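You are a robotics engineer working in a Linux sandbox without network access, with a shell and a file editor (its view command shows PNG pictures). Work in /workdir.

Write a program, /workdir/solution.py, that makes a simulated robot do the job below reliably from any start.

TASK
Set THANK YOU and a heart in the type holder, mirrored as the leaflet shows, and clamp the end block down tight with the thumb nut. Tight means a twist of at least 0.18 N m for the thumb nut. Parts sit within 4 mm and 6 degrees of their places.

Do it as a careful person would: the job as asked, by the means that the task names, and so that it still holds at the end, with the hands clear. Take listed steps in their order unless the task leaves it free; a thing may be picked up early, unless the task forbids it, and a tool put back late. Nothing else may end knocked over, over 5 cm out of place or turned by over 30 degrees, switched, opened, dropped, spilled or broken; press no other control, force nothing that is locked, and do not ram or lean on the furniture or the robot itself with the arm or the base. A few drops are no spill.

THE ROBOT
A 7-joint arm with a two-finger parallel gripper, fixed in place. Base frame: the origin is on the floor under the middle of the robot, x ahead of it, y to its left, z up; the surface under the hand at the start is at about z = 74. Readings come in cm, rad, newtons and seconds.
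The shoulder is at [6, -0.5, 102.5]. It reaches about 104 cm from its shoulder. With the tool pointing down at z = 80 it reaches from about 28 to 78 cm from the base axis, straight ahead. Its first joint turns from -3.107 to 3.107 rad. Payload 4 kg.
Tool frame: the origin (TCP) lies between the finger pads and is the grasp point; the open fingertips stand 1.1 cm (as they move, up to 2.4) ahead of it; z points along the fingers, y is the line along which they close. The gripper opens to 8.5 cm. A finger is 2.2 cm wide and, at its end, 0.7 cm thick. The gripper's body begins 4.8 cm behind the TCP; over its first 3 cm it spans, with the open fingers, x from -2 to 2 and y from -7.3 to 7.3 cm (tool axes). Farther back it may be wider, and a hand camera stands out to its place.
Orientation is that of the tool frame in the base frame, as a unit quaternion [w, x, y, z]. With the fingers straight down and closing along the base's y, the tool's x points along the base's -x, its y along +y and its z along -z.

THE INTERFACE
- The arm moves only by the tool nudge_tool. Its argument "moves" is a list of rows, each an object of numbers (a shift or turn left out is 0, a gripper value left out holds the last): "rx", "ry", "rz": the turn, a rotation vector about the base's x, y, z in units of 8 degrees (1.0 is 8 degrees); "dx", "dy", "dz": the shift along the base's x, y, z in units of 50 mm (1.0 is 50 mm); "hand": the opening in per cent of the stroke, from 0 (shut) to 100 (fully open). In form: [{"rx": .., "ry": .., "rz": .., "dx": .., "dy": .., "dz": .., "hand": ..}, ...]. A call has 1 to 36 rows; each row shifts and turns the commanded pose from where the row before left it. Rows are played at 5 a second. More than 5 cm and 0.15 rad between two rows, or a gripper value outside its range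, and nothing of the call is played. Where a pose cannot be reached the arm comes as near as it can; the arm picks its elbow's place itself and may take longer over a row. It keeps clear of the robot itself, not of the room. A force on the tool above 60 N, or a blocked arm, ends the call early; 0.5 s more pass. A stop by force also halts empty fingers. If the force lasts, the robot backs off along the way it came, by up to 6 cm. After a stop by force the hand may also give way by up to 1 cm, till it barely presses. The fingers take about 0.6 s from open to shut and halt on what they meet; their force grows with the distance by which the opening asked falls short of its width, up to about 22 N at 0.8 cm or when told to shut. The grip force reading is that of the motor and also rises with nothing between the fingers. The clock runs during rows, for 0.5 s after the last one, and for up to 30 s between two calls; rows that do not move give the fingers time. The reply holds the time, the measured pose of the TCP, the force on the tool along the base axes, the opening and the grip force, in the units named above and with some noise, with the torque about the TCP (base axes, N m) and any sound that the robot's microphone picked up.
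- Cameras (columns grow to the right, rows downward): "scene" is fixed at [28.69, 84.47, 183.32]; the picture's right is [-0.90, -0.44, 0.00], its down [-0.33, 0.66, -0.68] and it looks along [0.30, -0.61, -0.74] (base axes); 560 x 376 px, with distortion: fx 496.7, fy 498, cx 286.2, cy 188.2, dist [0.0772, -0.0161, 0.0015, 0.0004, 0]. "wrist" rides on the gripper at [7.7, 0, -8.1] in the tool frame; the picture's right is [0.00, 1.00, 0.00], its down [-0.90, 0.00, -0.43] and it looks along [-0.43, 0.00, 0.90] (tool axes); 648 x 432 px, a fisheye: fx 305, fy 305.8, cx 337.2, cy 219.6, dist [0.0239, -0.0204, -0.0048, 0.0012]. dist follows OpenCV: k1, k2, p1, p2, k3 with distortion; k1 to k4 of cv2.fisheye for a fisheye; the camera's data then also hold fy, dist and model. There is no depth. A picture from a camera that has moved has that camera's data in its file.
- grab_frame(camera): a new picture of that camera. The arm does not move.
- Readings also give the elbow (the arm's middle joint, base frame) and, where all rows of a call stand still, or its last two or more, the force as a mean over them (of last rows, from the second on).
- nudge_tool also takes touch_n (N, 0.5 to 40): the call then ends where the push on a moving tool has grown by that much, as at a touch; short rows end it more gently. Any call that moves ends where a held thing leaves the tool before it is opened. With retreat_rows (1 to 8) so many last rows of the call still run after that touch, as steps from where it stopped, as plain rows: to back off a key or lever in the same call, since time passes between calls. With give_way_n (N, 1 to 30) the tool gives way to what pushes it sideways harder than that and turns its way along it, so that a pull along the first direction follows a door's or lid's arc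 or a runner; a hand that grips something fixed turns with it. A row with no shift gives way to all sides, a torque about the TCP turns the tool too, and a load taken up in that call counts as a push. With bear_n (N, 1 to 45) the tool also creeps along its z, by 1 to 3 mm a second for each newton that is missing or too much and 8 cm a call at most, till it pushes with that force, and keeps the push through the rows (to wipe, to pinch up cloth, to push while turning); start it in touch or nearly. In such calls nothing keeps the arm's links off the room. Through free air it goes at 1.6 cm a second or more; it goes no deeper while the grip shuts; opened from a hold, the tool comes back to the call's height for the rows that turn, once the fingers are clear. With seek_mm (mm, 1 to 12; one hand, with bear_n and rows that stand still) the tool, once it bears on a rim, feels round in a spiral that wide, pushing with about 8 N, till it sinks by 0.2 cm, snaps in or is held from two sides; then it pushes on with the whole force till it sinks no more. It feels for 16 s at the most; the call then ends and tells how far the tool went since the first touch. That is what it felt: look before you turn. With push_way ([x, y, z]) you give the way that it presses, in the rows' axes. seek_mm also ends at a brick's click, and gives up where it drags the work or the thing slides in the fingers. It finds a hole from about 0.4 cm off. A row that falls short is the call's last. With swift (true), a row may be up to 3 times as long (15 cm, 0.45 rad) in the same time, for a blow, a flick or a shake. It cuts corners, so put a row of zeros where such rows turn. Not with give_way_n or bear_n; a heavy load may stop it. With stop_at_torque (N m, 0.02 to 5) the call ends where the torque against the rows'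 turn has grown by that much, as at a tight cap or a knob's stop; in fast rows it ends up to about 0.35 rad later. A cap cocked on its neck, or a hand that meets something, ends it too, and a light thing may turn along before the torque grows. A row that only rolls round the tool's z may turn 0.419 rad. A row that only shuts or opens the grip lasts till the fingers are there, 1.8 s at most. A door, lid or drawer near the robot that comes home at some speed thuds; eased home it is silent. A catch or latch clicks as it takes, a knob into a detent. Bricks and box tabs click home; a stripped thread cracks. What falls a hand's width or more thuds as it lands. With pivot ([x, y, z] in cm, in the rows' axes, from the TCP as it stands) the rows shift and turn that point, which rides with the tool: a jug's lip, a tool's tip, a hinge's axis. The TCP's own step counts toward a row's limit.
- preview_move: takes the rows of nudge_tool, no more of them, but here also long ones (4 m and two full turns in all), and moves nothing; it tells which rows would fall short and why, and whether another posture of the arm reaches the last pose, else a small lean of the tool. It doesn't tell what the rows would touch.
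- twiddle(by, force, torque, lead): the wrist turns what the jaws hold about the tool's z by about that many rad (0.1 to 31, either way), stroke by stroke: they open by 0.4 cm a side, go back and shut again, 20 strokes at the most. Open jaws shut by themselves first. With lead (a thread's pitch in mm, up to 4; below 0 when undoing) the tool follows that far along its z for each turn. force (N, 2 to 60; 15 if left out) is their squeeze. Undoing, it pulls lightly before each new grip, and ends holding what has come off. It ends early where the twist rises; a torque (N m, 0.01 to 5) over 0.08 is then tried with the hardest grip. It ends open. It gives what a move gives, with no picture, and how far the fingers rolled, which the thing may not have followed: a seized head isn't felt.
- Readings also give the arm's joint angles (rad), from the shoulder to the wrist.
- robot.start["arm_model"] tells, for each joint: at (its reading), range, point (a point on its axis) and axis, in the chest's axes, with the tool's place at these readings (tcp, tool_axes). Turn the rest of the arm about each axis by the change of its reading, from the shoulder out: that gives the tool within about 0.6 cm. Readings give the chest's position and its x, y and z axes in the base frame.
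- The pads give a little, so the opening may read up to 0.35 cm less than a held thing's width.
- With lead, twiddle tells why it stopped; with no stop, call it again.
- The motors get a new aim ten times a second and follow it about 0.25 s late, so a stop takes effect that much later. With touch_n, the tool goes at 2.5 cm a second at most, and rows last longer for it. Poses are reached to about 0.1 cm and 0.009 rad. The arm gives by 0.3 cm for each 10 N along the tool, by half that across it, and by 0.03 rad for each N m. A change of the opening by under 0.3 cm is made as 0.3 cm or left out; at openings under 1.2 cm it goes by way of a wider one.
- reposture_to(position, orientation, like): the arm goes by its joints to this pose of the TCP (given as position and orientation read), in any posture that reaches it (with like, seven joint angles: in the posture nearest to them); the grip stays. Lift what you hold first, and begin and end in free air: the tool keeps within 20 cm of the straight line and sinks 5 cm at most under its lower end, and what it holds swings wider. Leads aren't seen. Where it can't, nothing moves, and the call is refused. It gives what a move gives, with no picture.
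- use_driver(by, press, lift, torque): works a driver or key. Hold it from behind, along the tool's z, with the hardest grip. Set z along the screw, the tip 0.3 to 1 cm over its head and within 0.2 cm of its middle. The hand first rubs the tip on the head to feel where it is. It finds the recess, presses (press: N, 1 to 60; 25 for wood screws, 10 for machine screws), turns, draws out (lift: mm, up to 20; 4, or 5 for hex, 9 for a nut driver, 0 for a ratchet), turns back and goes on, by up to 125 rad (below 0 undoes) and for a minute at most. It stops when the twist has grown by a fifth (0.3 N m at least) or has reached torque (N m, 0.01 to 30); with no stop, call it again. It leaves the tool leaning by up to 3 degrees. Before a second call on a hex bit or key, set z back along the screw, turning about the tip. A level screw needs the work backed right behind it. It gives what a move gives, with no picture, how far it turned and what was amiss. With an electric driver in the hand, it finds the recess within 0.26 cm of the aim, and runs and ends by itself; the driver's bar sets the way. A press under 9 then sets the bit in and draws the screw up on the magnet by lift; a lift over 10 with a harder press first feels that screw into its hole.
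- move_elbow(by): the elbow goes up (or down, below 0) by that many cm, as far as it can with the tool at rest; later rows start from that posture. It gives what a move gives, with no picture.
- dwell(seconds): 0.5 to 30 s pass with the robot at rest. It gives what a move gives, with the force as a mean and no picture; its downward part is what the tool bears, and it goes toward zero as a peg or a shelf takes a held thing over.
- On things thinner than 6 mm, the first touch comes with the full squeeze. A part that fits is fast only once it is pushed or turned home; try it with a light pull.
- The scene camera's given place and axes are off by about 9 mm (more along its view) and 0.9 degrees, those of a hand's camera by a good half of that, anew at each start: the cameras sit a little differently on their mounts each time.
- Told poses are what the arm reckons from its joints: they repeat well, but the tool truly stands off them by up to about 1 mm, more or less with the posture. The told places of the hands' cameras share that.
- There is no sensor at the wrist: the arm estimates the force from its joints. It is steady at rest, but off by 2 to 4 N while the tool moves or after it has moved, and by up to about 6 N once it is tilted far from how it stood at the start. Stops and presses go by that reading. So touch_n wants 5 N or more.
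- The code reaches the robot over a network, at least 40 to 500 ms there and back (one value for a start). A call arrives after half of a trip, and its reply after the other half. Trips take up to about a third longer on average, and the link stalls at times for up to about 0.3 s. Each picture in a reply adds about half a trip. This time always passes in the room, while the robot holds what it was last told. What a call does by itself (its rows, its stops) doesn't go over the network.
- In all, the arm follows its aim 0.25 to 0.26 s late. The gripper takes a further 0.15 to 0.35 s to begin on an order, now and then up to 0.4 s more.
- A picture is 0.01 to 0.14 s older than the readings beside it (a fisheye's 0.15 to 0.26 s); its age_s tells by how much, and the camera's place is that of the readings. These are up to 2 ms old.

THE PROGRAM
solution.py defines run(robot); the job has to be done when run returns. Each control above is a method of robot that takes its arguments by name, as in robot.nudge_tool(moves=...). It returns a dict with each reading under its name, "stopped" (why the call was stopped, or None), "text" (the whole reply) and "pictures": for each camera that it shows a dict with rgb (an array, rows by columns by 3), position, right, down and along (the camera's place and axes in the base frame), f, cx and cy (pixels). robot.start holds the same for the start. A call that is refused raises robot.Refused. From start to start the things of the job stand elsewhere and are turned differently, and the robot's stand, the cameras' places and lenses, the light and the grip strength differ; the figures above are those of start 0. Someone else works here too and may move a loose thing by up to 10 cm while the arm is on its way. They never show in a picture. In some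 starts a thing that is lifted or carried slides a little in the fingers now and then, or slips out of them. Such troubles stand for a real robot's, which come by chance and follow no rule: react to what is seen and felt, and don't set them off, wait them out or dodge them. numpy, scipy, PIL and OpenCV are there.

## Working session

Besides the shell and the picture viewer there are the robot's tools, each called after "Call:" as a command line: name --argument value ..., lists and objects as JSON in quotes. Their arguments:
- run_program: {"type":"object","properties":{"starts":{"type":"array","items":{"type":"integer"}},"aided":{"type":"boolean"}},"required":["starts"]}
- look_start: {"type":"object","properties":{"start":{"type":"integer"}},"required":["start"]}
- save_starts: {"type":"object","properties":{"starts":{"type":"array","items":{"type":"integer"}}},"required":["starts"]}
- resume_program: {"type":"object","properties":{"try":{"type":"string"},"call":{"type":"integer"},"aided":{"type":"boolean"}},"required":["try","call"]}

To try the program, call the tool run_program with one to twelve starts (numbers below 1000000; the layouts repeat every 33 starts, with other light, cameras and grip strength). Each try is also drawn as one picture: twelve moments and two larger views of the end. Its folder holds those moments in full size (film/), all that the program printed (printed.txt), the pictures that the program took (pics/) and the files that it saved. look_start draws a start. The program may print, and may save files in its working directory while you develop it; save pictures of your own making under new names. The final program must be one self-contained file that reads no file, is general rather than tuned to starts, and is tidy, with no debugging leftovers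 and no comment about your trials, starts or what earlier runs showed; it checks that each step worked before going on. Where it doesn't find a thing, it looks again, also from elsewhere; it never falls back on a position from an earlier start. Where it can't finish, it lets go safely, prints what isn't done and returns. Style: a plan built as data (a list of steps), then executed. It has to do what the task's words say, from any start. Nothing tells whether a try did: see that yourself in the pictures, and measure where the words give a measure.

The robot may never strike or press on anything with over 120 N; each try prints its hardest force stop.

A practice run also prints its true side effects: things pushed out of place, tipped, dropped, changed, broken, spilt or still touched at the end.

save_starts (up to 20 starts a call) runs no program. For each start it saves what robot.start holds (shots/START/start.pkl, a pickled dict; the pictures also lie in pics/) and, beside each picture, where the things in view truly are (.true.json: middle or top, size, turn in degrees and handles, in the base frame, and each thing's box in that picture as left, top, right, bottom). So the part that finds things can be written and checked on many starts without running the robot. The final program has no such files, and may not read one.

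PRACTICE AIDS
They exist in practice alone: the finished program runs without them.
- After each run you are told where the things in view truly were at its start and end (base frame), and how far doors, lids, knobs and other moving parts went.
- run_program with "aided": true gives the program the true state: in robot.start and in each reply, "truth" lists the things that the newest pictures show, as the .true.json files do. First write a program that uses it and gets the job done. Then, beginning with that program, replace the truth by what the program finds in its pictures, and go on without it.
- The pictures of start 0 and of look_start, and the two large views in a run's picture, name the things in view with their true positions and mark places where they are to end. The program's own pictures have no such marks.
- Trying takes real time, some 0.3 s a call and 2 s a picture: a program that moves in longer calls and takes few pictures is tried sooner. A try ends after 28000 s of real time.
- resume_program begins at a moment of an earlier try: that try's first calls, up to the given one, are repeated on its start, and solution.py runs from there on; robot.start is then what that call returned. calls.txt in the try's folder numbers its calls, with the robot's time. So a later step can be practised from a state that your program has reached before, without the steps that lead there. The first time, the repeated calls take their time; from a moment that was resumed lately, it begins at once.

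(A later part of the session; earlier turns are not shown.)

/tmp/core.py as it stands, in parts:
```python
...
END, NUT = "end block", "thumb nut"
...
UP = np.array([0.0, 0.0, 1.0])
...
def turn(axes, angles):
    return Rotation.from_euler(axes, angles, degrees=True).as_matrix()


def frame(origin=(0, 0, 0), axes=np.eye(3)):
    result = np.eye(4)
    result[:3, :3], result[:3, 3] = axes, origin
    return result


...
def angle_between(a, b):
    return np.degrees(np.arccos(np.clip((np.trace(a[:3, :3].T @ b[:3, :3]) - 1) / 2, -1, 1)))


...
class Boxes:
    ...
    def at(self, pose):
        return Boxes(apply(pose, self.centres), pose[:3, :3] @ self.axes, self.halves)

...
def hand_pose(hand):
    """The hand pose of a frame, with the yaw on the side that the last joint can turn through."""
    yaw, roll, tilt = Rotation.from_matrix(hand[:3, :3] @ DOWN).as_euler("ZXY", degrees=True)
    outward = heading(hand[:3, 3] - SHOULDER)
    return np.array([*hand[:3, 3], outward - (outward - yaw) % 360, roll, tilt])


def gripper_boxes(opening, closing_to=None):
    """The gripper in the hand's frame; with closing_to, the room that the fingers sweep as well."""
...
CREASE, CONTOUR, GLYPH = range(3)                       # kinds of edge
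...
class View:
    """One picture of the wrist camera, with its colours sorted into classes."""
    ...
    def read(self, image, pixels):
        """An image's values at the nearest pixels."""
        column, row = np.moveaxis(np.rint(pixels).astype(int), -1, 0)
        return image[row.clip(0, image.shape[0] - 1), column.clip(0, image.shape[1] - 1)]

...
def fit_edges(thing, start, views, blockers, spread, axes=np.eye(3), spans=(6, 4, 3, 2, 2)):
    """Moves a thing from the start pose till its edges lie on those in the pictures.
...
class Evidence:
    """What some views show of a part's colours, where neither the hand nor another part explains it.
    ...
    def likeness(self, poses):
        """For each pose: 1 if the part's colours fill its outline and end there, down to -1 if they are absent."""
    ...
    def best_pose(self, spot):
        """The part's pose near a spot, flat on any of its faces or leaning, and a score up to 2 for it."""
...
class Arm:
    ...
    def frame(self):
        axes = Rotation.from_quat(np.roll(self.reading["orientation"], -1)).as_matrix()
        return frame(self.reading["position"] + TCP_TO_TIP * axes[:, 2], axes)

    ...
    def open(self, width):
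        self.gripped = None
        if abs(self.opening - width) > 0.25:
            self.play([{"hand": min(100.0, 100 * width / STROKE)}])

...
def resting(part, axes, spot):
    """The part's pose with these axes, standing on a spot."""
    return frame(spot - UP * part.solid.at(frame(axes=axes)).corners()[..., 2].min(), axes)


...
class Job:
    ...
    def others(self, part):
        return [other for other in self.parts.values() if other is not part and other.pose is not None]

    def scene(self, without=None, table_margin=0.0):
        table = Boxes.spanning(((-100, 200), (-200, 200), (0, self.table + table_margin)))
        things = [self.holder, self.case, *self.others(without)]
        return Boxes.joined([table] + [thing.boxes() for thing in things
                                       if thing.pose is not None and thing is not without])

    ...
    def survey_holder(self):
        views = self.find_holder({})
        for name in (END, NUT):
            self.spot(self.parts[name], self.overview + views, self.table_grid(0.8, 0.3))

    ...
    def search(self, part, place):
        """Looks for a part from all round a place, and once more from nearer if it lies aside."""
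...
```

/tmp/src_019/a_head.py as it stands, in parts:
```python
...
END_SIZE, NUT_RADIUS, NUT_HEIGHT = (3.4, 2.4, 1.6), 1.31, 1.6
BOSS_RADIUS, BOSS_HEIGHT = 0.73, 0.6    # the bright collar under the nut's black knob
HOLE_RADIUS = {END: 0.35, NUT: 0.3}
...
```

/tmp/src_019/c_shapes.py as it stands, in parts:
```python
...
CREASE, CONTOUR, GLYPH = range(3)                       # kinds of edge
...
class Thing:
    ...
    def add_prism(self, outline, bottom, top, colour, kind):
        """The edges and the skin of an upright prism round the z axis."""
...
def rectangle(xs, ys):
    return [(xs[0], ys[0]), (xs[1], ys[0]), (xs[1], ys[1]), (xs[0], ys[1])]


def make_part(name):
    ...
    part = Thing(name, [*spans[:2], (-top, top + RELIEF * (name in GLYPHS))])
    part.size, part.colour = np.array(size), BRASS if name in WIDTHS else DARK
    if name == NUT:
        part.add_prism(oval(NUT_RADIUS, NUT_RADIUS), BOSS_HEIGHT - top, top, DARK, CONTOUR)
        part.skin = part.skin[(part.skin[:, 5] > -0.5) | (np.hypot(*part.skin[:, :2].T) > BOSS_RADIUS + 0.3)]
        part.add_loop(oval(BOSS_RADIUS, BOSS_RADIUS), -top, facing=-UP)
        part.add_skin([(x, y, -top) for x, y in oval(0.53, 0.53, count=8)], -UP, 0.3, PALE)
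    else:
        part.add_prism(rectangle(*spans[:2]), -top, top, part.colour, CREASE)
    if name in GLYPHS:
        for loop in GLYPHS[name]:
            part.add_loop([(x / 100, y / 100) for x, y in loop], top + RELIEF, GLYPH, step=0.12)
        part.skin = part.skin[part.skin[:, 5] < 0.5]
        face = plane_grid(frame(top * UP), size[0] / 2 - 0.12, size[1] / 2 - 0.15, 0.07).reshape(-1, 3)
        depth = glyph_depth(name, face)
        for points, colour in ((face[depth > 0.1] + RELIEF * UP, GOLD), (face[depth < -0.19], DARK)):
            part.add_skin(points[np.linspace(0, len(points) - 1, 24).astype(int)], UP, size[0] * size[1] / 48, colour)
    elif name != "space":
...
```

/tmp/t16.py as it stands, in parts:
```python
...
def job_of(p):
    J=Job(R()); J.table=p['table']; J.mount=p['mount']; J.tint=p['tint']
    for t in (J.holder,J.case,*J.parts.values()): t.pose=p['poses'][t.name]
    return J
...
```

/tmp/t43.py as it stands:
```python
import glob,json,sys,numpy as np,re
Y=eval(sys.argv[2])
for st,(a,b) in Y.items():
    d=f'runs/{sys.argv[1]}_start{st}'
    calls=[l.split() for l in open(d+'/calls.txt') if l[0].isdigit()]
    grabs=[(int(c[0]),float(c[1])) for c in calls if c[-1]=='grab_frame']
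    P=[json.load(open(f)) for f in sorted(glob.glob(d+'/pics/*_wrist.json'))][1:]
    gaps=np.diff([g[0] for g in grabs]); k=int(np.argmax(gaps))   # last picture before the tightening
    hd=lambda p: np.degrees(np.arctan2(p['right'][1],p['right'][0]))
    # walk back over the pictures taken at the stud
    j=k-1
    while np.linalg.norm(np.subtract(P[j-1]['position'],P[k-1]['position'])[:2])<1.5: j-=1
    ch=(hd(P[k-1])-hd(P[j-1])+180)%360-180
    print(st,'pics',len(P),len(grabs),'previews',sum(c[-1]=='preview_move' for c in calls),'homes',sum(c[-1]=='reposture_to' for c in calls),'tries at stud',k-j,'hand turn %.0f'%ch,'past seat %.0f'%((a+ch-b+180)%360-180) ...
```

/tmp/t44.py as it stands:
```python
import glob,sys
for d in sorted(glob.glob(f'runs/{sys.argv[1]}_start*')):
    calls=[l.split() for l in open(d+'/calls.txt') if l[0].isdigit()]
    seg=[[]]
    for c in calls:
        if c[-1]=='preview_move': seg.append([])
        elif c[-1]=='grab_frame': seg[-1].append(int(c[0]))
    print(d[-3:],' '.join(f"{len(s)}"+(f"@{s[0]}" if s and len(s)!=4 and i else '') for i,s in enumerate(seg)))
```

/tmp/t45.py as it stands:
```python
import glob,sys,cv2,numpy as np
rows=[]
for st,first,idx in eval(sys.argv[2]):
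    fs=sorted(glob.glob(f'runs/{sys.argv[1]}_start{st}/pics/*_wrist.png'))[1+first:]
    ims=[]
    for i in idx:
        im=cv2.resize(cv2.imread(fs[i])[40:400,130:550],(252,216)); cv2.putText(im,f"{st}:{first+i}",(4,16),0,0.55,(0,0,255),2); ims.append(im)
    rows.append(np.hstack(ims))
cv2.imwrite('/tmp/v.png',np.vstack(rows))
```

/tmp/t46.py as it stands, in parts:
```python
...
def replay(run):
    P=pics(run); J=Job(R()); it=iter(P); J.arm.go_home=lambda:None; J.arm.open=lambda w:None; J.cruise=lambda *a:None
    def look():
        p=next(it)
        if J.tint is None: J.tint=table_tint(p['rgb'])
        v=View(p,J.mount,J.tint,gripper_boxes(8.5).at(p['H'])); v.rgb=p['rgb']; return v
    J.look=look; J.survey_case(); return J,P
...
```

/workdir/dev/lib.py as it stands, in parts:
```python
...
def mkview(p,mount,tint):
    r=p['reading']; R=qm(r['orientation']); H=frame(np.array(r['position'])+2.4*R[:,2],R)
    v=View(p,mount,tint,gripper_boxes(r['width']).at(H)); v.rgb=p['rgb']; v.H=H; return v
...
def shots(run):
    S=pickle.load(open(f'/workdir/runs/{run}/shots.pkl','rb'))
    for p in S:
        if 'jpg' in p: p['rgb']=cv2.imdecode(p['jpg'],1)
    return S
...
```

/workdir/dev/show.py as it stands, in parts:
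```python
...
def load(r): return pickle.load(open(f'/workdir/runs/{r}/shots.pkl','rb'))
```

```bash
cd /workdir && cat > /tmp/t48.py <<'EOF'
import glob,re,numpy as np,collections
np.set_printoptions(suppress=True,precision=2,linewidth=200)
v=lambda s:np.array(s.replace(',',' ').split(),float)
G=collections.defaultdict(list)
for f in sorted(glob.glob('runs/01[3-9]*/log.txt')+glob.glob('runs/022*/log.txt')):
    txt=open(f).read(); m=re.search(r'\] holder \[(.*?)\] \S+ TRUE \[(.*?)\]',txt)
    if not m: continue
    H=v(m[2]); L=txt.split('\n'); cur=None; first=False
    for i,l in enumerate(L):
        c=re.search(r'choose (.+?) \[(.*?)\] -> \[(.*?)\] (\w+)',l)
        if c: cur=(c[1],v(c[3]),c[4]=='True'); first=True
        h=re.search(r' hold .* est \[(.*?)\] TRUE \[(.*?)\]',l); g=i+1<len(L) and re.search(r'   holder \[(.*?)\] (\S+)',L[i+1])
        if h and g and cur and cur[2] and first:
            first=False; e=v(h[2])-v(h[1]); eh=H-v(g[1])
            if abs(e[:2]).max()<0.6 and abs(eh[:2]).max()<0.4:
                kind=cur[0] if cur[0] in('end block','thumb nut') else 'type'
                G[kind,'tilt%+d'%(np.sign(round(cur[1][5]/10))),'x%d'%round(H[0])].append(np.r_[e[:2],eh[:2],e[:2]-eh[:2]])
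for k in sorted(G):
    a=np.array(G[k])
    if len(a)>=3: print(*k,len(a),'part',a[:,:2].mean(0),'holder',a[:,2:4].mean(0),'rel',a[:,4:].mean(0),'sd',a[:,4:].std(0))
EOF
python /tmp/t48.py
```

```text
end block tilt+0 x63 9 part [0.01 0.1 ] holder [-0.01 -0.05] rel [0.02 0.15] sd [0.03 0.05]
end block tilt+1 x73 5 part [0.03 0.04] holder [ 0.04 -0.06] rel [-0.01  0.09] sd [0.09 0.06]
thumb nut tilt+0 x63 4 part [-0.02 -0.02] holder [ 0.02 -0.08] rel [-0.03  0.07] sd [0.02 0.04]
thumb nut tilt-1 x63 3 part [ 0.01 -0.04] holder [-0.01 -0.04] rel [0.02 0.  ] sd [0.01 0.03]
thumb nut tilt-1 x73 4 part [0.01 0.03] holder [ 0.07 -0.07] rel [-0.06  0.1 ] sd [0.05 0.06]
type tilt+0 x63 51 part [0.01 0.04] holder [-0.   -0.02] rel [0.01 0.07] sd [0.03 0.06]
type tilt+0 x68 11 part [0.03 0.04] holder [ 0.03 -0.02] rel [-0.    0.06] sd [0.04 0.1 ]
type tilt+0 x73 17 part [0.01 0.04] holder [ 0.02 -0.03] rel [-0.    0.06] sd [0.05 0.11]
type tilt+1 x63 6 part [0.04 0.07] holder [ 0.05 -0.04] rel [-0.02  0.11] sd [0.04 0.06]
type tilt+1 x68 6 part [0.03 0.08] holder [ 0.01 -0.  ] rel [0.02 0.08] sd [0.04 0.03]
type tilt+1 x73 7 part [ 0.04 -0.01] holder [ 0.01 -0.06] rel [0.03 0.05] sd [0.03 0.06]
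type tilt-1 x63 6 part [0.03 0.05] holder [ 0.03 -0.04] rel [0.   0.09] sd [0.04 0.03]
type tilt-1 x68 5 part [ 0.01 -0.04] holder [0.02 0.01] rel [-0.01 -0.06] sd [0.06 0.09]
type tilt-1 x73 4 part [ 0.04 -0.04] holder [ 0.03 -0.01] rel [ 0.01 -0.02] sd [0.02 0.08]
```

```bash
cd /workdir && cat > /tmp/t49.py <<'EOF'
exec(open('/tmp/t16.py').read().split("if __name__")[0])
import os
if not os.path.exists('/tmp/holds.pkl'):
    D=[]
    for f in sorted(glob.glob('runs/01[4-9]*/shots.pkl')+glob.glob('runs/022*/shots.pkl')):
        S=pickle.load(open(f,'rb')); prev=None
        for p in S:
            if p['carried'] and p['carried'][0] in (END,NUT) and p['tag'].startswith('put') and p['truth'] and prev['tag'].startswith('pick'):
                t=[t for t in p['truth'] if t['name']==p['carried'][0]]
                if t and t[0]['tilt']<5: D.append((f[5:16],p,t[0]))
            prev=p
    pickle.dump(D,open('/tmp/holds.pkl','wb'))
D=pickle.load(open('/tmp/holds.pkl','rb'))
for name in (END,NUT):
  for inset in (0,0.015,0.03,0.045):
    E=[]
    for run,p,t in D:
        if p['carried'][0]!=name: continue
        p=dict(p,rgb=cv2.imdecode(p['jpg'],1)); J=job_of(p); part=J.parts[name]; v=mkview(p,p['mount'],p['tint'])
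        n=part.edges[:,6:9]+part.edges[:,9:12]; outer=np.hypot(*part.edges[:,:2].T)>0.8
        part.edges[outer,:3]-=inset*np.where(part.edges[outer,12:]==CONTOUR,n[outer]/2,n[outer])
        pose=v.H@p['carried'][1]; lv=turn('z',hand_pose(v.H)[3]); r=[]
        for k in range(4):
            q,s=fit_edges(part,pose,[v],J.scene(part),[0.06,0.06,0.3,0,2.5,0],lv,(4,3,2,2))
            if s>0.45: pose=q
            if k in(0,3): r+=list((np.array(t['centre'])-[0,0,74-p['table']]-pose[:3,3])@lv*1)
        E.append(r+[s])
    E=np.array(E); print(name,inset,len(E),'median',np.median(E,0),'mad',np.median(abs(E-np.median(E,0)),0)[:6],flush=True)
EOF
python /tmp/t49.py
```

```text
end block 0 47 median [-0.07  0.01  0.15 -0.1   0.01  0.21  0.83] mad [0.05 0.04 0.05 0.07 0.03 0.05]
end block 0.015 47 median [-0.05  0.02  0.09 -0.04  0.02  0.1   0.83] mad [0.07 0.03 0.06 0.07 0.03 0.05]
end block 0.03 47 median [-0.02  0.02  0.03  0.01  0.02 -0.02  0.83] mad [0.05 0.03 0.06 0.05 0.03 0.06]
end block 0.045 47 median [ 0.    0.02 -0.03  0.08  0.02 -0.14  0.83] mad [0.05 0.03 0.07 0.04 0.03 0.06]
thumb nut 0 47 median [-0.01 -0.01  0.05 -0.   -0.01  0.05  0.83] mad [0.04 0.03 0.07 0.04 0.04 0.07]
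thumb nut 0.015 47 median [ 0.01 -0.01  0.03  0.01 -0.01  0.01  0.82] mad [0.04 0.04 0.06 0.04 0.04 0.06]
thumb nut 0.03 47 median [ 0.01 -0.    0.01  0.03 -0.   -0.02  0.78] mad [0.04 0.03 0.05 0.04 0.04 0.04]
thumb nut 0.045 47 median [ 0.    0.01 -0.01  0.03 -0.   -0.05  0.73] mad [0.04 0.03 0.05 0.04 0.03 0.05]
```

```bash
cd /workdir && python - <<'EOF'
p='src/c_shapes.py'; s=open(p).read()
a='''        part.add_prism(rectangle(*spans[:2]), -top, top, part.colour, CREASE)
'''
assert s.count(a)==1
s=s.replace(a,'''        bevel = END_BEVEL * (name == END)
        part.add_prism(rectangle(*np.add(spans[:2], (bevel, -bevel))), bevel - top, top - bevel, part.colour, CREASE)
''')
open(p,'w').write(s)
p='src/a_head.py'; s=open(p).read()
a='''BOSS_RADIUS, BOSS_HEIGHT'''
assert s.count(a)==1
s=s.replace(a,'''END_BEVEL = 0.03                        # how far inside its faces the end block's edges show
'''+a)
open(p,'w').write(s)
EOF
./build.sh final && awk 'length>120' solution.py; diff /tmp/final_021.py solution.py; python /tmp/t46.py 020_start112 020_start118 | cut -c1-150
```

```text
1499 solution.py
45a46
> END_BEVEL = 0.03                        # how far inside its faces the end block's edges show
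344c345,346
<         part.add_prism(rectangle(*spans[:2]), -top, top, part.colour, CREASE)
---
>         bevel = END_BEVEL * (name == END)
>         part.add_prism(rectangle(*np.add(spans[:2], (bevel, -bevel))), bevel - top, top - bevel, part.colour, CREASE)
020_start112 spa [ 67 -15] 1.77 | spa [ 67 -15] 1.77 | end [72 42] 0.69 | end [61 43] 1.04 | end [61 43] 1.04 | end [72 42] 0.71 | thu [72 42] 1.37 | 
020_start118 spa [62 -3] 1.64 | spa [62 -3] 1.62 | end [62 53] 0.65 | end [76 59] 1.13 | end [88 45] 0.61 | end [89 45] 0.48 | thu [62 53] 1.16 | thu 
```

Call:
run_program --starts '[160,161,163,132,4001,52347,90210,314159,777777,918273]'

```text
start 160: the program ran to its end; ended at 876 s after 510 calls; force stops 0; side effects: none; picture: runs/023_start160/film.png
truly, at the start (base frame, cm): letter t block middle [67.1, -6.4, 75.7], turned -91.0 degrees; letter h block middle [58.2, -1.6, 75.7], turned -91.0 degrees; letter a block middle [63.0, 7.5, 75.7], turned -91.0 degrees; letter n block middle [58.5, 7.6, 75.7], turned -91.0 degrees; letter k block middle [67.3, 2.8, 75.7], turned -91.0 degrees; blank space block middle [62.6, -6.3, 75.4], turned -91.0 degrees; letter y block middle [58.3, 3.0, 75.7], turned -91.0 degrees; letter o block middle [67.5, 7.4, 75.7], turned -91.0 degrees; letter u block middle [62.7, -1.7, 75.7], turned -91.0 degrees; heart type block middle [67.0, -11.0, 75.7], turned -91.0 degrees; end block middle [53.8, 36.9, 74.8], turned 37.0 degrees; thumb nut middle [71.2, 35.2, 74.8], turned -146.0 degrees; type holder middle [63.0, 27.2, 76.0], turned -90.0 degrees; letter v block middle [62.8, 2.9, 75.7], turned -91.0 degrees; type case middle [62.7, -1.7, 74.4], turned -91.0 degrees; letter e block middle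 [67.2, -1.8, 75.7], turned -91.0 degrees
truly, at the end (base frame, cm): letter t block middle [63.0, 17.7, 76.4], turned -90.0 degrees; letter h block middle [63.0, 19.4, 76.4], turned -90.0 degrees; letter a block middle [63.0, 21.3, 76.4], turned -90.0 degrees; letter n block middle [63.0, 23.2, 76.4], turned -90.0 degrees; letter k block middle [63.0, 24.9, 76.4], turned -90.0 degrees; blank space block middle [63.0, 26.3, 76.1], turned -90.0 degrees; letter y block middle [63.0, 27.7, 76.4], turned -90.0 degrees; letter o block middle [63.0, 29.5, 76.4], turned -90.0 degrees; letter u block middle [63.0, 31.4, 76.4], turned -90.0 degrees; heart type block middle [62.9, 33.5, 76.4], turned -89.0 degrees; end block middle [62.9, 36.3, 76.0], turned 91.0 degrees; thumb nut middle [62.9, 36.4, 77.6], turned -159.0 degrees; type holder middle [63.0, 27.2, 76.0], turned -90.0 degrees; leaflet middle [88.9, 16.4, 87.3], turned -84.0 degrees; letter v block middle [62.8, 2.9, 75.7], turned -91.0 degrees; letter e block middle [67.2, -1.8, 75.7], turned -91.0 degrees
The thumb nut took a twist of 0.34 N m.
The line is set and the thumb nut is tight.

start 161: the program ran to its end; ended at 719 s after 397 calls; force stops 0; side effects: none; picture: runs/023_start161/film.png
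truly, at the start (base frame, cm): letter t block middle [57.5, -9.8, 75.7], turned -107.0 degrees; letter h block middle [50.3, -2.8, 75.7], turned -107.0 degrees; letter a block middle [57.3, 4.7, 75.7], turned -107.0 degrees; letter n block middle [53.0, 6.0, 75.7], turned -107.0 degrees; letter k block middle [60.2, -1.0, 75.7], turned -107.0 degrees; blank space block middle [53.2, -8.5, 75.4], turned -107.0 degrees; letter y block middle [51.6, 1.6, 75.7], turned -107.0 degrees; letter o block middle [61.6, 3.4, 75.7], turned -107.0 degrees; letter u block middle [54.6, -4.1, 75.7], turned -107.0 degrees; heart type block middle [56.2, -14.2, 75.7], turned -107.0 degrees; end block middle [54.3, 32.6, 74.8], turned -176.0 degrees; thumb nut middle [71.3, 19.4, 74.8], turned -15.0 degrees; letter l block middle [51.9, -12.9, 75.7], turned -107.0 degrees; letter e block middle [58.9, -5.4, 75.7], turned -107.0 degrees; letter v block middle [55.9, 0.3, 75.7], turned -107.0 degrees; type case middle [54.6, -4.1, 74.4], turned -107.0 degrees
truly, at the end (base frame, cm): letter t block middle [63.0, 17.7, 76.4], turned -90.0 degrees; letter h block middle [63.0, 19.4, 76.4], turned -90.0 degrees; letter a block middle [63.0, 21.2, 76.4], turned -90.0 degrees; letter n block middle [63.0, 23.1, 76.4], turned -90.0 degrees; letter k block middle [63.0, 24.9, 76.4], turned -90.0 degrees; blank space block middle [63.0, 26.3, 76.2], turned -90.0 degrees; letter y block middle [63.0, 27.7, 76.4], turned -90.0 degrees; letter o block middle [63.0, 29.5, 76.4], turned -90.0 degrees; letter u block middle [63.0, 31.4, 76.4], turned -90.0 degrees; heart type block middle [62.9, 33.4, 76.4], turned -90.0 degrees; end block middle [62.9, 36.3, 76.0], turned -90.0 degrees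; thumb nut middle [63.0, 36.4, 77.6], turned -37.0 degrees; type holder middle [63.0, 27.2, 76.0], turned -90.0 degrees; leaflet middle [89.1, 16.6, 87.3], turned -97.0 degrees; letter v block middle [55.9, 0.3, 75.7], turned -107.0 degrees; type case middle [54.6, -4.1, 74.4], turned -107.0 degrees
The thumb nut took a twist of 0.36 N m.
The line is set and the thumb nut is tight.

start 163: the program ran to its end; ended at 925 s after 429 calls; force stops 0; side effects: none; picture: runs/023_start163/film.png
truly, at the start (base frame, cm): letter t block middle [60.6, -6.5, 75.7], turned -62.0 degrees; letter h block middle [50.5, -6.6, 75.7], turned -62.0 degrees; letter a block middle [50.1, 3.6, 75.7], turned -62.0 degrees; letter n block middle [46.2, 1.5, 75.7], turned -62.0 degrees; letter k block middle [56.3, 1.7, 75.7], turned -62.0 degrees; blank space block middle [56.6, -8.6, 75.4], turned -62.0 degrees; letter y block middle [48.3, -2.6, 75.7], turned -62.0 degrees; letter o block middle [54.1, 5.7, 75.7], turned -62.0 degrees; letter u block middle [54.4, -4.5, 75.7], turned -62.0 degrees; heart type block middle [62.7, -10.5, 75.7], turned -62.0 degrees; end block middle [53.3, 31.5, 74.8], turned 155.0 degrees; thumb nut middle [65.1, 47.9, 74.8], turned 140.0 degrees; letter l block middle [58.7, -12.7, 75.7], turned -62.0 degrees; type case middle [54.4, -4.5, 74.4], turned -62.0 degrees; letter e block middle [58.4, -2.4, 75.7], turned -62.0 degrees; letter v block middle [52.3, -0.5, 75.7], turned -62.0 degrees
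truly, at the end (base frame, cm): letter t block middle [63.0, 17.7, 76.4], turned -90.0 degrees; letter h block middle [63.1, 19.3, 76.4], turned 90.0 degrees; letter a block middle [63.0, 21.2, 76.4], turned -90.0 degrees; letter n block middle [63.0, 23.1, 76.4], turned -90.0 degrees; letter k block middle [63.0, 24.9, 76.4], turned -90.0 degrees; blank space block middle [63.0, 26.3, 76.1], turned -90.0 degrees; letter y block middle [63.0, 27.6, 76.4], turned -89.0 degrees; letter o block middle [63.0, 29.5, 76.4], turned -90.0 degrees; letter u block middle [63.0, 31.4, 76.4], turned -90.0 degrees; heart type block middle [62.9, 33.3, 76.4], turned -90.0 degrees; end block middle [63.0, 36.4, 76.0], turned 90.0 degrees; thumb nut middle [62.9, 36.4, 77.6], turned 126.0 degrees; type holder middle [63.0, 27.2, 76.0], turned -90.0 degrees; leaflet middle [83.2, 39.6, 87.3], turned -82.0 degrees; letter v block middle [52.3, -0.4, 75.7], turned -62.0 degrees; letter e block middle [58.4, -2.4, 75.7], turned -62.0 degrees
The thumb nut took a twist of 0.35 N m.
The line is set and the thumb nut is tight.

start 132: the program ran to its end; ended at 940 s after 432 calls; force stops 0; side effects: none; picture: runs/023_start132/film.png
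truly, at the start (base frame, cm): letter t block middle [73.1, -18.8, 75.7], turned -68.0 degrees; letter h block middle [63.0, -18.0, 75.7], turned -68.0 degrees; letter a block middle [63.7, -7.7, 75.7], turned -68.0 degrees; letter n block middle [59.5, -9.4, 75.7], turned -68.0 degrees; letter k block middle [69.6, -10.3, 75.7], turned -68.0 degrees; blank space block middle [69.0, -20.5, 75.4], turned -68.0 degrees; letter y block middle [61.3, -13.7, 75.7], turned -68.0 degrees; letter o block middle [67.9, -6.0, 75.7], turned -68.0 degrees; letter u block middle [67.2, -16.2, 75.7], turned -68.0 degrees; heart type block middle [74.9, -23.0, 75.7], turned -68.0 degrees; end block middle [76.4, 26.7, 74.8], turned 111.0 degrees; thumb nut middle [73.7, 37.9, 74.8], turned 2.0 degrees
truly, at the end (base frame, cm): letter t block middle [68.0, 7.7, 76.4], turned -90.0 degrees; letter h block middle [68.0, 9.4, 76.4], turned -90.0 degrees; letter a block middle [68.0, 11.2, 76.4], turned -90.0 degrees; letter n block middle [68.0, 13.2, 76.4], turned -90.0 degrees; letter k block middle [68.0, 14.9, 76.4], turned -90.0 degrees; blank space block middle [67.9, 16.3, 76.1], turned -90.0 degrees; letter y block middle [68.0, 17.7, 76.4], turned -90.0 degrees; letter o block middle [68.0, 19.5, 76.4], turned -90.0 degrees; letter u block middle [68.0, 21.4, 76.4], turned -90.0 degrees; heart type block middle [68.0, 23.4, 76.4], turned -90.0 degrees; end block middle [68.0, 26.4, 76.0], turned 90.0 degrees; thumb nut middle [68.0, 26.4, 77.6], turned -8.0 degrees; type holder middle [68.0, 17.2, 76.0], turned -90.0 degrees; leaflet middle [94.6, 25.7, 87.3], turned -94.0 degrees; letter v block middle [65.5, -12.0, 75.7], turned -68.0 degrees; letter e block middle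 [71.4, -14.5, 75.7], turned -68.0 degrees
The thumb nut took a twist of 0.38 N m.
The line is set and the thumb nut is tight.

start 4001: the program ran to its end; ended at 812 s after 467 calls; force stops 0; side effects: none; picture: runs/023_start4001/film.png
truly, at the start (base frame, cm): letter t block middle [64.2, -7.2, 75.7], turned -106.0 degrees; letter h block middle [56.8, -0.3, 75.7], turned -106.0 degrees; letter a block middle [63.7, 7.3, 75.7], turned -106.0 degrees; letter n block middle [59.3, 8.5, 75.7], turned -106.0 degrees; letter k block middle [66.7, 1.6, 75.7], turned -106.0 degrees; blank space block middle [59.9, -6.0, 75.4], turned -106.0 degrees; letter y block middle [58.1, 4.1, 75.7], turned -106.0 degrees; letter o block middle [68.0, 6.1, 75.7], turned -106.0 degrees; letter u block middle [61.2, -1.6, 75.7], turned -106.0 degrees; heart type block middle [63.0, -11.6, 75.7], turned -106.0 degrees; end block middle [55.8, 38.9, 74.8], turned 98.0 degrees; thumb nut middle [67.7, 54.4, 74.8], turned -170.0 degrees; letter v block middle [62.4, 2.9, 75.7], turned -106.0 degrees; type case middle [61.2, -1.6, 74.4], turned -106.0 degrees; type holder middle [68.0, 27.2, 76.0], turned -90.0 degrees; letter e block middle [65.5, -2.8, 75.7], turned -106.0 degrees
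truly, at the end (base frame, cm): letter t block middle [68.0, 17.7, 76.4], turned -90.0 degrees; letter h block middle [68.0, 19.3, 76.4], turned -90.0 degrees; letter a block middle [68.0, 21.2, 76.4], turned -90.0 degrees; letter n block middle [68.0, 23.1, 76.4], turned -90.0 degrees; letter k block middle [67.9, 24.9, 76.4], turned -90.0 degrees; blank space block middle [68.0, 26.3, 76.1], turned -90.0 degrees; letter y block middle [68.0, 27.6, 76.4], turned -90.0 degrees; letter o block middle [67.9, 29.4, 76.4], turned -90.0 degrees; letter u block middle [68.0, 31.3, 76.4], turned -90.0 degrees; heart type block middle [68.0, 33.3, 76.4], turned -90.0 degrees; end block middle [67.9, 36.3, 76.0], turned -90.0 degrees; thumb nut middle [68.0, 36.4, 77.6], turned 169.0 degrees; type holder middle [68.0, 27.2, 76.0], turned -90.0 degrees; leaflet middle [90.1, 16.1, 87.3], turned -106.0 degrees; letter v block middle [62.4, 2.9, 75.7], turned -106.0 degrees; type case middle [61.1, -1.6, 74.4], turned -106.0 degrees
The thumb nut took a twist of 0.35 N m.
The line is set and the thumb nut is tight.

start 52347: the program ran to its end; ended at 800 s after 454 calls; force stops 0; side effects: none; picture: runs/023_start52347/film.png
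truly, at the start (base frame, cm): letter t block middle [71.4, -17.2, 75.7], turned -87.0 degrees; letter h block middle [62.2, -13.0, 75.7], turned -87.0 degrees; letter a block middle [66.3, -3.6, 75.7], turned -87.0 degrees; letter n block middle [61.8, -3.8, 75.7], turned -87.0 degrees; letter k block middle [71.0, -8.0, 75.7], turned -87.0 degrees; blank space block middle [66.9, -17.4, 75.4], turned -87.0 degrees; letter y block middle [62.0, -8.4, 75.7], turned -87.0 degrees; letter o block middle [70.8, -3.4, 75.7], turned -87.0 degrees; letter u block middle [66.7, -12.8, 75.7], turned -87.0 degrees; heart type block middle [71.7, -21.8, 75.7], turned -87.0 degrees; end block middle [83.0, 37.5, 74.8], turned 21.0 degrees; thumb nut middle [78.5, -1.3, 74.8], turned -70.0 degrees; letter l block middle [67.2, -22.0, 75.7], turned -87.0 degrees; type case middle [66.7, -12.8, 74.4], turned -87.0 degrees; letter v block middle [66.5, -8.2, 75.7], turned -87.0 degrees; letter e block middle [71.2, -12.6, 75.7], turned -87.0 degrees
truly, at the end (base frame, cm): letter t block middle [73.0, 7.7, 76.4], turned -90.0 degrees; letter h block middle [73.0, 9.4, 76.4], turned -90.0 degrees; letter a block middle [73.0, 11.3, 76.4], turned -90.0 degrees; letter n block middle [73.0, 13.2, 76.4], turned -90.0 degrees; letter k block middle [73.0, 14.9, 76.4], turned -90.0 degrees; blank space block middle [73.0, 16.3, 76.1], turned -90.0 degrees; letter y block middle [73.0, 17.7, 76.4], turned -90.0 degrees; letter o block middle [73.0, 19.5, 76.4], turned -90.0 degrees; letter u block middle [73.0, 21.4, 76.4], turned -90.0 degrees; heart type block middle [73.0, 23.5, 76.4], turned -90.0 degrees; end block middle [73.0, 26.4, 76.0], turned 90.0 degrees; thumb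 nut middle [73.0, 26.4, 77.6], turned -89.0 degrees; type holder middle [73.0, 17.2, 76.0], turned -90.0 degrees; leaflet middle [95.5, 10.1, 87.3], turned -89.0 degrees; letter v block middle [66.5, -8.2, 75.7], turned -87.0 degrees; letter e block middle [71.2, -12.6, 75.7], turned -87.0 degrees
The thumb nut took a twist of 0.38 N m.
The line is set and the thumb nut is tight.

start 90210: the program ran to its end; ended at 931 s after 545 calls; force stops 0; side effects: none; picture: runs/023_start90210/film.png
truly, at the start (base frame, cm): letter t block middle [72.2, -16.5, 75.7], turned -55.0 degrees; letter h block middle [62.2, -17.9, 75.7], turned -55.0 degrees; letter a block middle [60.7, -7.7, 75.7], turned -55.0 degrees; letter n block middle [57.0, -10.3, 75.7], turned -55.0 degrees; letter k block middle [67.0, -8.9, 75.7], turned -55.0 degrees; blank space block middle [68.5, -19.1, 75.4], turned -55.0 degrees; letter y block middle [59.6, -14.1, 75.7], turned -55.0 degrees; letter o block middle [64.4, -5.2, 75.7], turned -55.0 degrees; letter u block middle [65.9, -15.3, 75.7], turned -55.0 degrees; heart type block middle [74.9, -20.3, 75.7], turned -55.0 degrees; end block middle [80.5, 9.2, 74.8], turned -32.0 degrees; thumb nut middle [81.5, 16.5, 74.8], turned 67.0 degrees; type holder middle [73.0, 17.2, 76.0], turned -90.0 degrees
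truly, at the end (base frame, cm): letter t block middle [73.0, 7.7, 76.4], turned -90.0 degrees; letter h block middle [73.0, 9.4, 76.4], turned -90.0 degrees; letter a block middle [73.0, 11.2, 76.4], turned -90.0 degrees; letter n block middle [73.0, 13.1, 76.4], turned -90.0 degrees; letter k block middle [73.0, 14.9, 76.4], turned -90.0 degrees; blank space block middle [73.0, 16.3, 76.1], turned -90.0 degrees; letter y block middle [73.0, 17.6, 76.4], turned -90.0 degrees; letter o block middle [73.0, 19.5, 76.4], turned -90.0 degrees; letter u block middle [73.0, 21.4, 76.4], turned -90.0 degrees; heart type block middle [73.0, 23.5, 76.4], turned -90.0 degrees; end block middle [73.0, 26.4, 76.0], turned 90.0 degrees; thumb nut middle [72.9, 26.4, 77.6], turned 43.0 degrees; type holder middle [73.0, 17.2, 76.0], turned -90.0 degrees; leaflet middle [103.2, 11.9, 87.3], turned -93.0 degrees; letter v block middle [63.3, -11.5, 75.7], turned -55.0 degrees; letter e block middle [69.6, -12.7, 75.7], turned -55.0 degrees
The thumb nut took a twist of 0.32 N m.
The line is set and the thumb nut is tight.

start 314159: the program ran to its end; ended at 833 s after 394 calls; force stops 0; side effects: none; picture: runs/023_start314159/film.png
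truly, at the start (base frame, cm): letter t block middle [72.2, -16.2, 75.7], turned -91.0 degrees; letter h block middle [63.3, -11.4, 75.7], turned -91.0 degrees; letter a block middle [68.0, -2.3, 75.7], turned -91.0 degrees; letter n block middle [63.5, -2.2, 75.7], turned -91.0 degrees; letter k block middle [72.4, -7.0, 75.7], turned -91.0 degrees; blank space block middle [67.7, -16.1, 75.4], turned -91.0 degrees; letter y block middle [63.4, -6.8, 75.7], turned -91.0 degrees; letter o block middle [72.5, -2.4, 75.7], turned -91.0 degrees; letter u block middle [67.8, -11.5, 75.7], turned -91.0 degrees; heart type block middle [72.1, -20.8, 75.7], turned -91.0 degrees; end block middle [74.3, 24.9, 74.8], turned 43.0 degrees; thumb nut middle [51.7, 9.9, 74.8], turned -37.0 degrees; type holder middle [63.0, 17.2, 76.0], turned -90.0 degrees
truly, at the end (base frame, cm): letter t block middle [63.0, 7.8, 76.4], turned -90.0 degrees; letter h block middle [63.0, 9.4, 76.4], turned -90.0 degrees; letter a block middle [63.0, 11.3, 76.4], turned -90.0 degrees; letter n block middle [63.0, 13.2, 76.4], turned -90.0 degrees; letter k block middle [62.9, 15.0, 76.4], turned -90.0 degrees; blank space block middle [62.9, 16.4, 76.1], turned -90.0 degrees; letter y block middle [63.0, 17.8, 76.4], turned -90.0 degrees; letter o block middle [63.0, 19.6, 76.4], turned -90.0 degrees; letter u block middle [62.9, 21.5, 76.4], turned -90.0 degrees; heart type block middle [62.9, 23.6, 76.4], turned -90.0 degrees; end block middle [63.0, 26.4, 76.0], turned 91.0 degrees; thumb nut middle [62.9, 26.4, 77.6], turned -58.0 degrees; type holder middle [63.0, 17.2, 76.0], turned -90.0 degrees; leaflet middle [89.2, 16.9, 87.3], turned -91.0 degrees; letter v block middle [67.9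, -6.9, 75.7], turned -91.0 degrees; type case middle [67.8, -11.5, 74.4], turned -91.0 degrees
The thumb nut took a twist of 0.35 N m.
The line is set and the thumb nut is tight.

start 777777: the program ran to its end; ended at 820 s after 398 calls; force stops 0; side effects: none; picture: runs/023_start777777/film.png
truly, at the start (base frame, cm): letter t block middle [73.1, -18.8, 75.7], turned -68.0 degrees; letter h block middle [63.0, -18.0, 75.7], turned -68.0 degrees; letter a block middle [63.7, -7.7, 75.7], turned -68.0 degrees; letter n block middle [59.5, -9.4, 75.7], turned -68.0 degrees; letter k block middle [69.6, -10.3, 75.7], turned -68.0 degrees; blank space block middle [69.0, -20.5, 75.4], turned -68.0 degrees; letter y block middle [61.3, -13.7, 75.7], turned -68.0 degrees; letter o block middle [67.9, -6.0, 75.7], turned -68.0 degrees; letter u block middle [67.2, -16.2, 75.7], turned -68.0 degrees; heart type block middle [74.9, -23.0, 75.7], turned -68.0 degrees; end block middle [76.4, 26.7, 74.8], turned 111.0 degrees; thumb nut middle [73.7, 37.9, 74.8], turned 2.0 degrees; type holder middle [68.0, 17.2, 76.0], turned -90.0 degrees; letter v block middle [65.5, -12.0, 75.7], turned -68.0 degrees; letter e block middle [71.4, -14.5, 75.7], turned -68.0 degrees; type case middle [67.2, -16.2, 74.4], turned -68.0 degrees
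truly, at the end (base frame, cm): letter t block middle [68.0, 7.7, 76.4], turned -90.0 degrees; letter h block middle [68.0, 9.4, 76.4], turned -90.0 degrees; letter a block middle [68.0, 11.2, 76.4], turned -90.0 degrees; letter n block middle [68.0, 13.1, 76.4], turned -90.0 degrees; letter k block middle [68.0, 14.9, 76.4], turned -90.0 degrees; blank space block middle [67.9, 16.3, 76.1], turned -90.0 degrees; letter y block middle [68.0, 17.6, 76.4], turned -90.0 degrees; letter o block middle [68.0, 19.5, 76.4], turned -90.0 degrees; letter u block middle [68.0, 21.3, 76.4], turned -90.0 degrees; heart type block middle [67.9, 23.4, 76.4], turned -90.0 degrees; end block middle [67.9, 26.4, 76.0], turned 91.0 degrees; thumb nut middle [67.9, 26.4, 77.6], turned -16.0 degrees; type holder middle [68.0, 17.2, 76.0], turned -90.0 degrees; leaflet middle [94.6, 25.7, 87.3], turned -94.0 degrees; letter v block middle [65.4, -12.0, 75.7], turned -68.0 degrees; letter e block middle [71.4, -14.5, 75.7], turned -68.0 degrees
The thumb nut took a twist of 0.37 N m.
The line is set and the thumb nut is tight.

start 918273: the program ran to its end; ended at 690 s after 402 calls; force stops 0; side effects: none; picture: runs/023_start918273/film.png
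truly, at the start (base frame, cm): letter t block middle [64.0, -19.5, 75.7], turned -102.0 degrees; letter h block middle [56.2, -13.0, 75.7], turned -102.0 degrees; letter a block middle [62.6, -5.0, 75.7], turned -102.0 degrees; letter n block middle [58.2, -4.0, 75.7], turned -102.0 degrees; letter k block middle [66.0, -10.5, 75.7], turned -102.0 degrees; blank space block middle [59.6, -18.5, 75.4], turned -102.0 degrees; letter y block middle [57.2, -8.5, 75.7], turned -102.0 degrees; letter o block middle [67.0, -6.0, 75.7], turned -102.0 degrees; letter u block middle [60.6, -14.0, 75.7], turned -102.0 degrees; heart type block middle [63.0, -23.9, 75.7], turned -102.0 degrees; end block middle [52.6, 22.4, 74.8], turned 24.0 degrees; thumb nut middle [69.5, 31.1, 74.8], turned -73.0 degrees; letter l block middle [58.6, -23.0, 75.7], turned -102.0 degrees
truly, at the end (base frame, cm): letter t block middle [63.0, 7.7, 76.4], turned -90.0 degrees; letter h block middle [63.0, 9.3, 76.4], turned -90.0 degrees; letter a block middle [63.0, 11.2, 76.4], turned -90.0 degrees; letter n block middle [63.0, 13.1, 76.4], turned -90.0 degrees; letter k block middle [63.0, 14.9, 76.4], turned -90.0 degrees; blank space block middle [63.0, 16.3, 76.1], turned -90.0 degrees; letter y block middle [63.0, 17.6, 76.4], turned -90.0 degrees; letter o block middle [63.0, 19.4, 76.4], turned -90.0 degrees; letter u block middle [62.9, 21.3, 76.4], turned -90.0 degrees; heart type block middle [62.9, 23.4, 76.4], turned -90.0 degrees; end block middle [62.9, 26.4, 76.0], turned 90.0 degrees; thumb nut middle [62.9, 26.4, 77.6], turned -89.0 degrees; type holder middle [62.9, 17.2, 76.0], turned -90.0 degrees; leaflet middle [90.4, 10.4, 87.3], turned -91.0 degrees; letter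 v block middle [61.6, -9.5, 75.7], turned -102.0 degrees; type case middle [60.6, -14.0, 74.4], turned -102.0 degrees
The thumb nut took a twist of 0.38 N m.
The line is set and the thumb nut is tight.
```

```bash
cd /workdir && python /tmp/t43.py 023 "{160:(-146,-159),161:(-15,-37),163:(140,126),132:(2,-8),4001:(-170,169),52347:(-70,-89),90210:(67,43),314159:(-37,-58),777777:(2,-16),918273:(-73,-89)}"; sed -i 's/d\[-3:\]/d.split("start")[1]/; s/f"@{s\[0\]}"/f"#{sum(map(len,seg[:i]))}"/' /tmp/t44.py; python /tmp/t44.py 023
```

```text
160 pics 100 100 previews 16 homes 1 tries at stud 2 hand turn 2 past seat 15 tighten 317 s
161 pics 74 74 previews 12 homes 1 tries at stud 2 hand turn -4 past seat 18 tighten 280 s
163 pics 92 92 previews 15 homes 1 tries at stud 1 hand turn 3 past seat 17 tighten 289 s
132 pics 89 89 previews 26 homes 2 tries at stud 1 hand turn 16 past seat 26 tighten 291 s
4001 pics 87 87 previews 15 homes 1 tries at stud 1 hand turn -0 past seat 21 tighten 296 s
52347 pics 72 72 previews 12 homes 1 tries at stud 1 hand turn 3 past seat 22 tighten 357 s
90210 pics 79 79 previews 13 homes 1 tries at stud 1 hand turn 0 past seat 24 tighten 437 s
314159 pics 84 84 previews 13 homes 1 tries at stud 2 hand turn 1 past seat 22 tighten 275 s
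777777 pics 83 83 previews 14 homes 1 tries at stud 1 hand turn 7 past seat 25 tighten 269 s
918273 pics 72 72 previews 12 homes 1 tries at stud 1 hand turn 0 past seat 16 tighten 276 s
132 18 4 4 4 5#30 4 4 4 4 4 7#55 6#62 6#68 0 4 0 0 0 4 0 0 0 0 0 0 0 7#82
160 18 4 4 4 4 4 14#38 4 4 4 7#64 6#71 6#77 0 4 5#87 8#92
161 18 5#18 4 4 4 4 4 4 4 4 7#55 4 8#66
163 18 4 7#22 4 4 4 4 4 4 4 4 4 4 7#69 9#76 7#85
314159 18 4 4 4 4 4 4 4 4 4 7#54 11#61 4 8#76
4001 18 4 5#22 4 4 4 4 4 4 4 7#55 7#62 7#69 0 4 7#80
52347 18 4 4 4 4 4 4 4 4 4 7#54 4 7#65
777777 18 4 4 4 4 4 4 4 4 4 7#54 7#61 4 4 7#76
90210 18 4 4 4 4 4 4 4 4 4 7#54 7#61 4 7#72
918273 18 4 4 4 4 4 4 4 4 4 7#54 4 7#65
```

```bash
cd /workdir && python /tmp/t45.py 023 "[(132,62,(0,3,6,12,16)),(160,71,(0,3,6,12,16)),(4001,62,(0,1,4,7,8)),(777777,61,(0,1,4,7,11)),(90210,61,(0,1,4,7,8)),(163,76,(0,1,2,3,6)),(314159,61,(0,1,3,8,11))]" && python -c "
import cv2; i=cv2.imread('/tmp/v.png'); cv2.imwrite('/tmp/v.png',cv2.resize(i,None,fx=0.85,fy=0.85,interpolation=cv2.INTER_AREA))"
```

```text
(no output)
```

View /tmp/v.png

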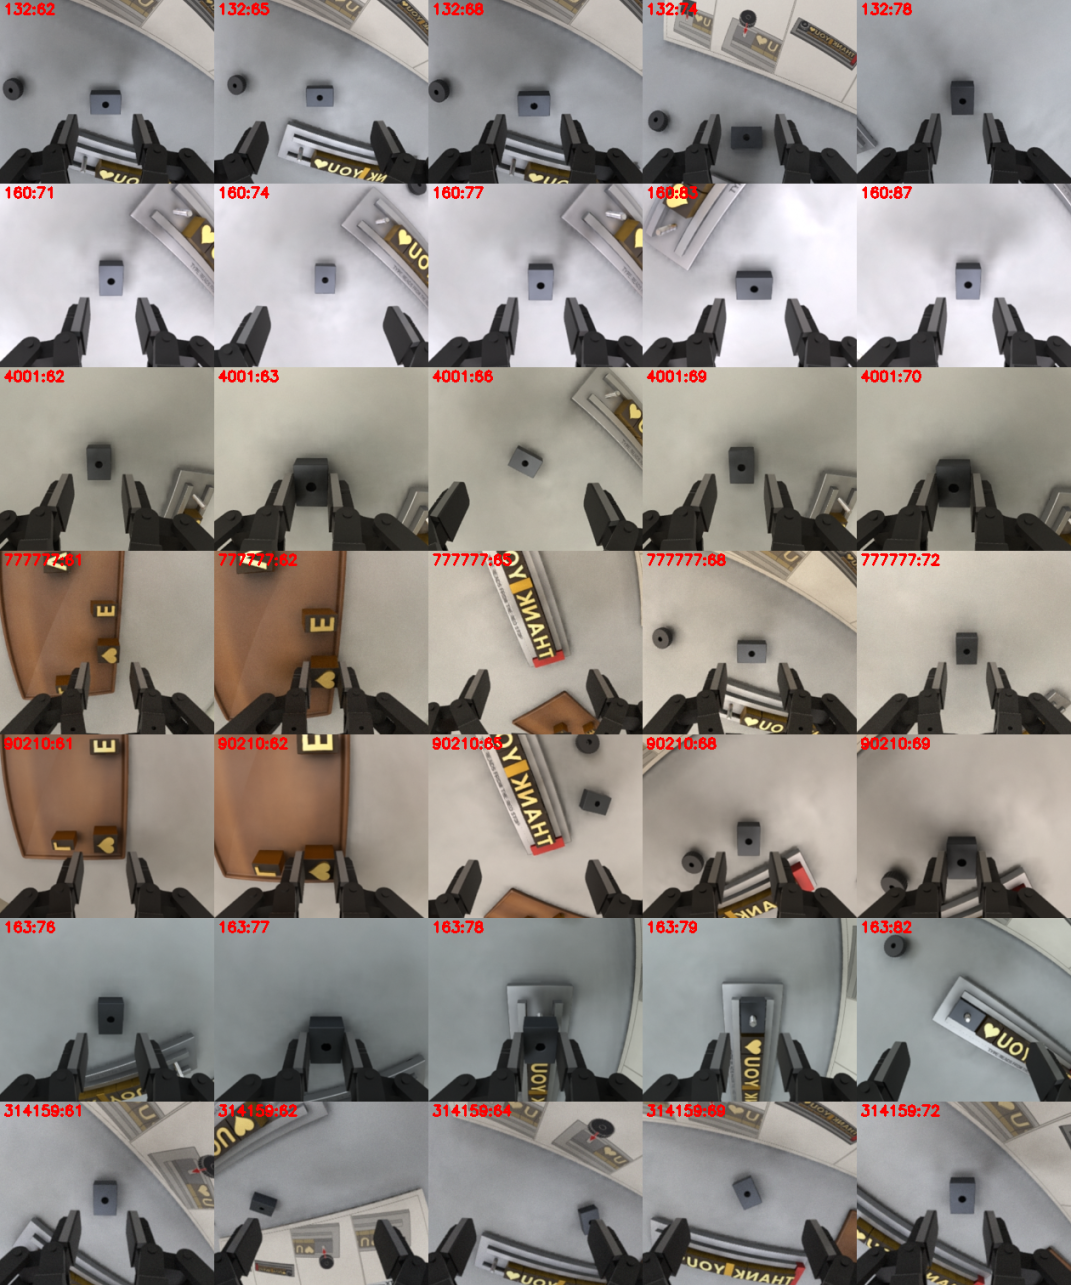

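```bash
cd /workdir && cat > /tmp/t50.py <<'EOF'
exec(open('/tmp/t46.py').read().rsplit('if __name__',1)[0])
def both(J,part,pose,v):
    sc=J.scene(part); q,s=fit_edges(part,pose,[v],sc,[0.3,0.3,0,0,0,5]); return s,Evidence(part,[v],J.others(part),sc,True).likeness(q[None])[0]
if sys.argv[1]=='a':
    for run,idx in (('023_start132',(62,68,74)),('023_start160',(71,77,83))):
        J,P=replay(run); J.survey_holder(); part=J.parts[END]
        mk=lambda p,w=8.5: View(p,J.mount,J.tint,gripper_boxes(w).at(p['H']))
        print(run,'survey',part.pose is not None and part.centre,[np.round(both(J,part,part.pose,mk(P[i],4)),2) for i in idx])
        V=[mk(p) for p in P[idx[0]+1:idx[0]+6]]; print(' search %.2f'%Evidence(part,V,J.others(part),J.scene(part)).best_pose(part.centre)[0])
else:
    good={END:[],NUT:[]};bad={END:[],NUT:[]}
    for f in sorted(glob.glob('runs/016*/shots.pkl')+glob.glob('runs/022*/shots.pkl')):
        for p in pickle.load(open(f,'rb')):
            tag=p['tag'].split(' ',1)
            if tag[0] not in('pick','place') or p['carried'] or tag[1] not in good: continue
            J=job_of(p); part=J.parts[tag[1]]; v=mkview(dict(p,rgb=cv2.imdecode(p['jpg'],1)),p['mount'],p['tint'])
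            g=both(J,part,part.pose,v); good[part.name].append(g)
            if g[0]<0.5: continue
            foot=part.centre-UP*part.size[2]/2
            for nm,ax in (('z90',turn('z',90)),('x90',turn('x',90)),('y90',turn('y',90)),('x180',turn('x',180)),('shift',None),('up',None)):
                if ax is not None and min(angle_between(ax,s) for s in part.symmetries)<5: continue
                pose=frame([0.9,0.9,0] if nm=='shift' else [0,0,2.5])@part.pose if ax is None else resting(part,part.pose[:3,:3]@ax,foot)
                bad[part.name].append((*both(J,part,pose,v),nm))
    for n in good:
        print(n,'good by sup',np.round(sorted(good[n])[:5],2).tolist(),'by sum',np.round(sorted(good[n],key=sum)[:5],2).tolist())
        print('  bad',['%.2f/%.2f %s'%b for b in sorted(bad[n])[::-1][:7]])
EOF
python /tmp/t50.py a > /tmp/o0.txt 2>&1 & python /tmp/t50.py b > /tmp/o1.txt 2>&1; wait; cat /tmp/o0.txt /tmp/o1.txt
```

```text
023_start132 survey [76.49 26.71 74.77] [array([ 0.96, -0.32]), array([ 0.95, -0.21]), array([0.8 , 0.52])]
 search 1.37
023_start160 survey [53.73 36.78 74.72] [array([ 0.9 , -0.24]), array([ 0.87, -0.2 ]), array([0.97, 0.53])]
 search 1.51
Traceback (most recent call last):
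  File "/tmp/t50.py", line 17, in <module>
    g=both(J,part,part.pose,v); good[part.name].append(g)
  File "/tmp/t50.py", line 3, in both
    sc=J.scene(part); q,s=fit_edges(part,pose,[v],sc,[0.3,0.3,0,0,0,5]); return s,Evidence(part,[v],J.others(part),sc,True).likeness(q[None])[0]
                          ~~~~~~~~~^^^^^^^^^^^^^^^^^^^^^^^^^^^^^^^^^^^^
  File "<string>", line 501, in fit_edges
  File "<string>", line 497, in moved
TypeError: 'NoneType' object is not subscriptable
```

```bash
cd /workdir && sed -i "s/or tag\[1\] not in good: continue/or tag[1] not in good or p['poses'][tag[1]] is None: continue/" /tmp/t50.py && python /tmp/t50.py b
```

```text
end block good by sup [[0.6, 0.25], [0.62, 0.33], [0.63, 0.4], [0.64, 0.3], [0.66, 0.27]] by sum [[0.67, 0.14], [0.6, 0.25], [0.88, -0.02], [0.69, 0.2], [0.68, 0.23]]
  bad ['0.70/0.37 x90', '0.69/0.33 x90', '0.66/0.48 x90', '0.64/0.44 x90', '0.63/0.36 x90', '0.60/0.51 x90', '0.59/0.53 x90']
thumb nut good by sup [[0.71, 0.53], [0.71, 0.72], [0.73, 1.0], [0.74, 0.97], [0.74, 0.99]] by sum [[0.71, 0.53], [0.78, 0.52], [0.71, 0.72], [0.8, 0.64], [0.82, 0.66]]
  bad ['0.54/0.05 x180', '0.52/-0.00 x180', '0.52/-0.05 x180', '0.51/-0.00 x180', '0.51/0.01 x180', '0.50/-0.07 x180', '0.48/-0.12 x180']
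```

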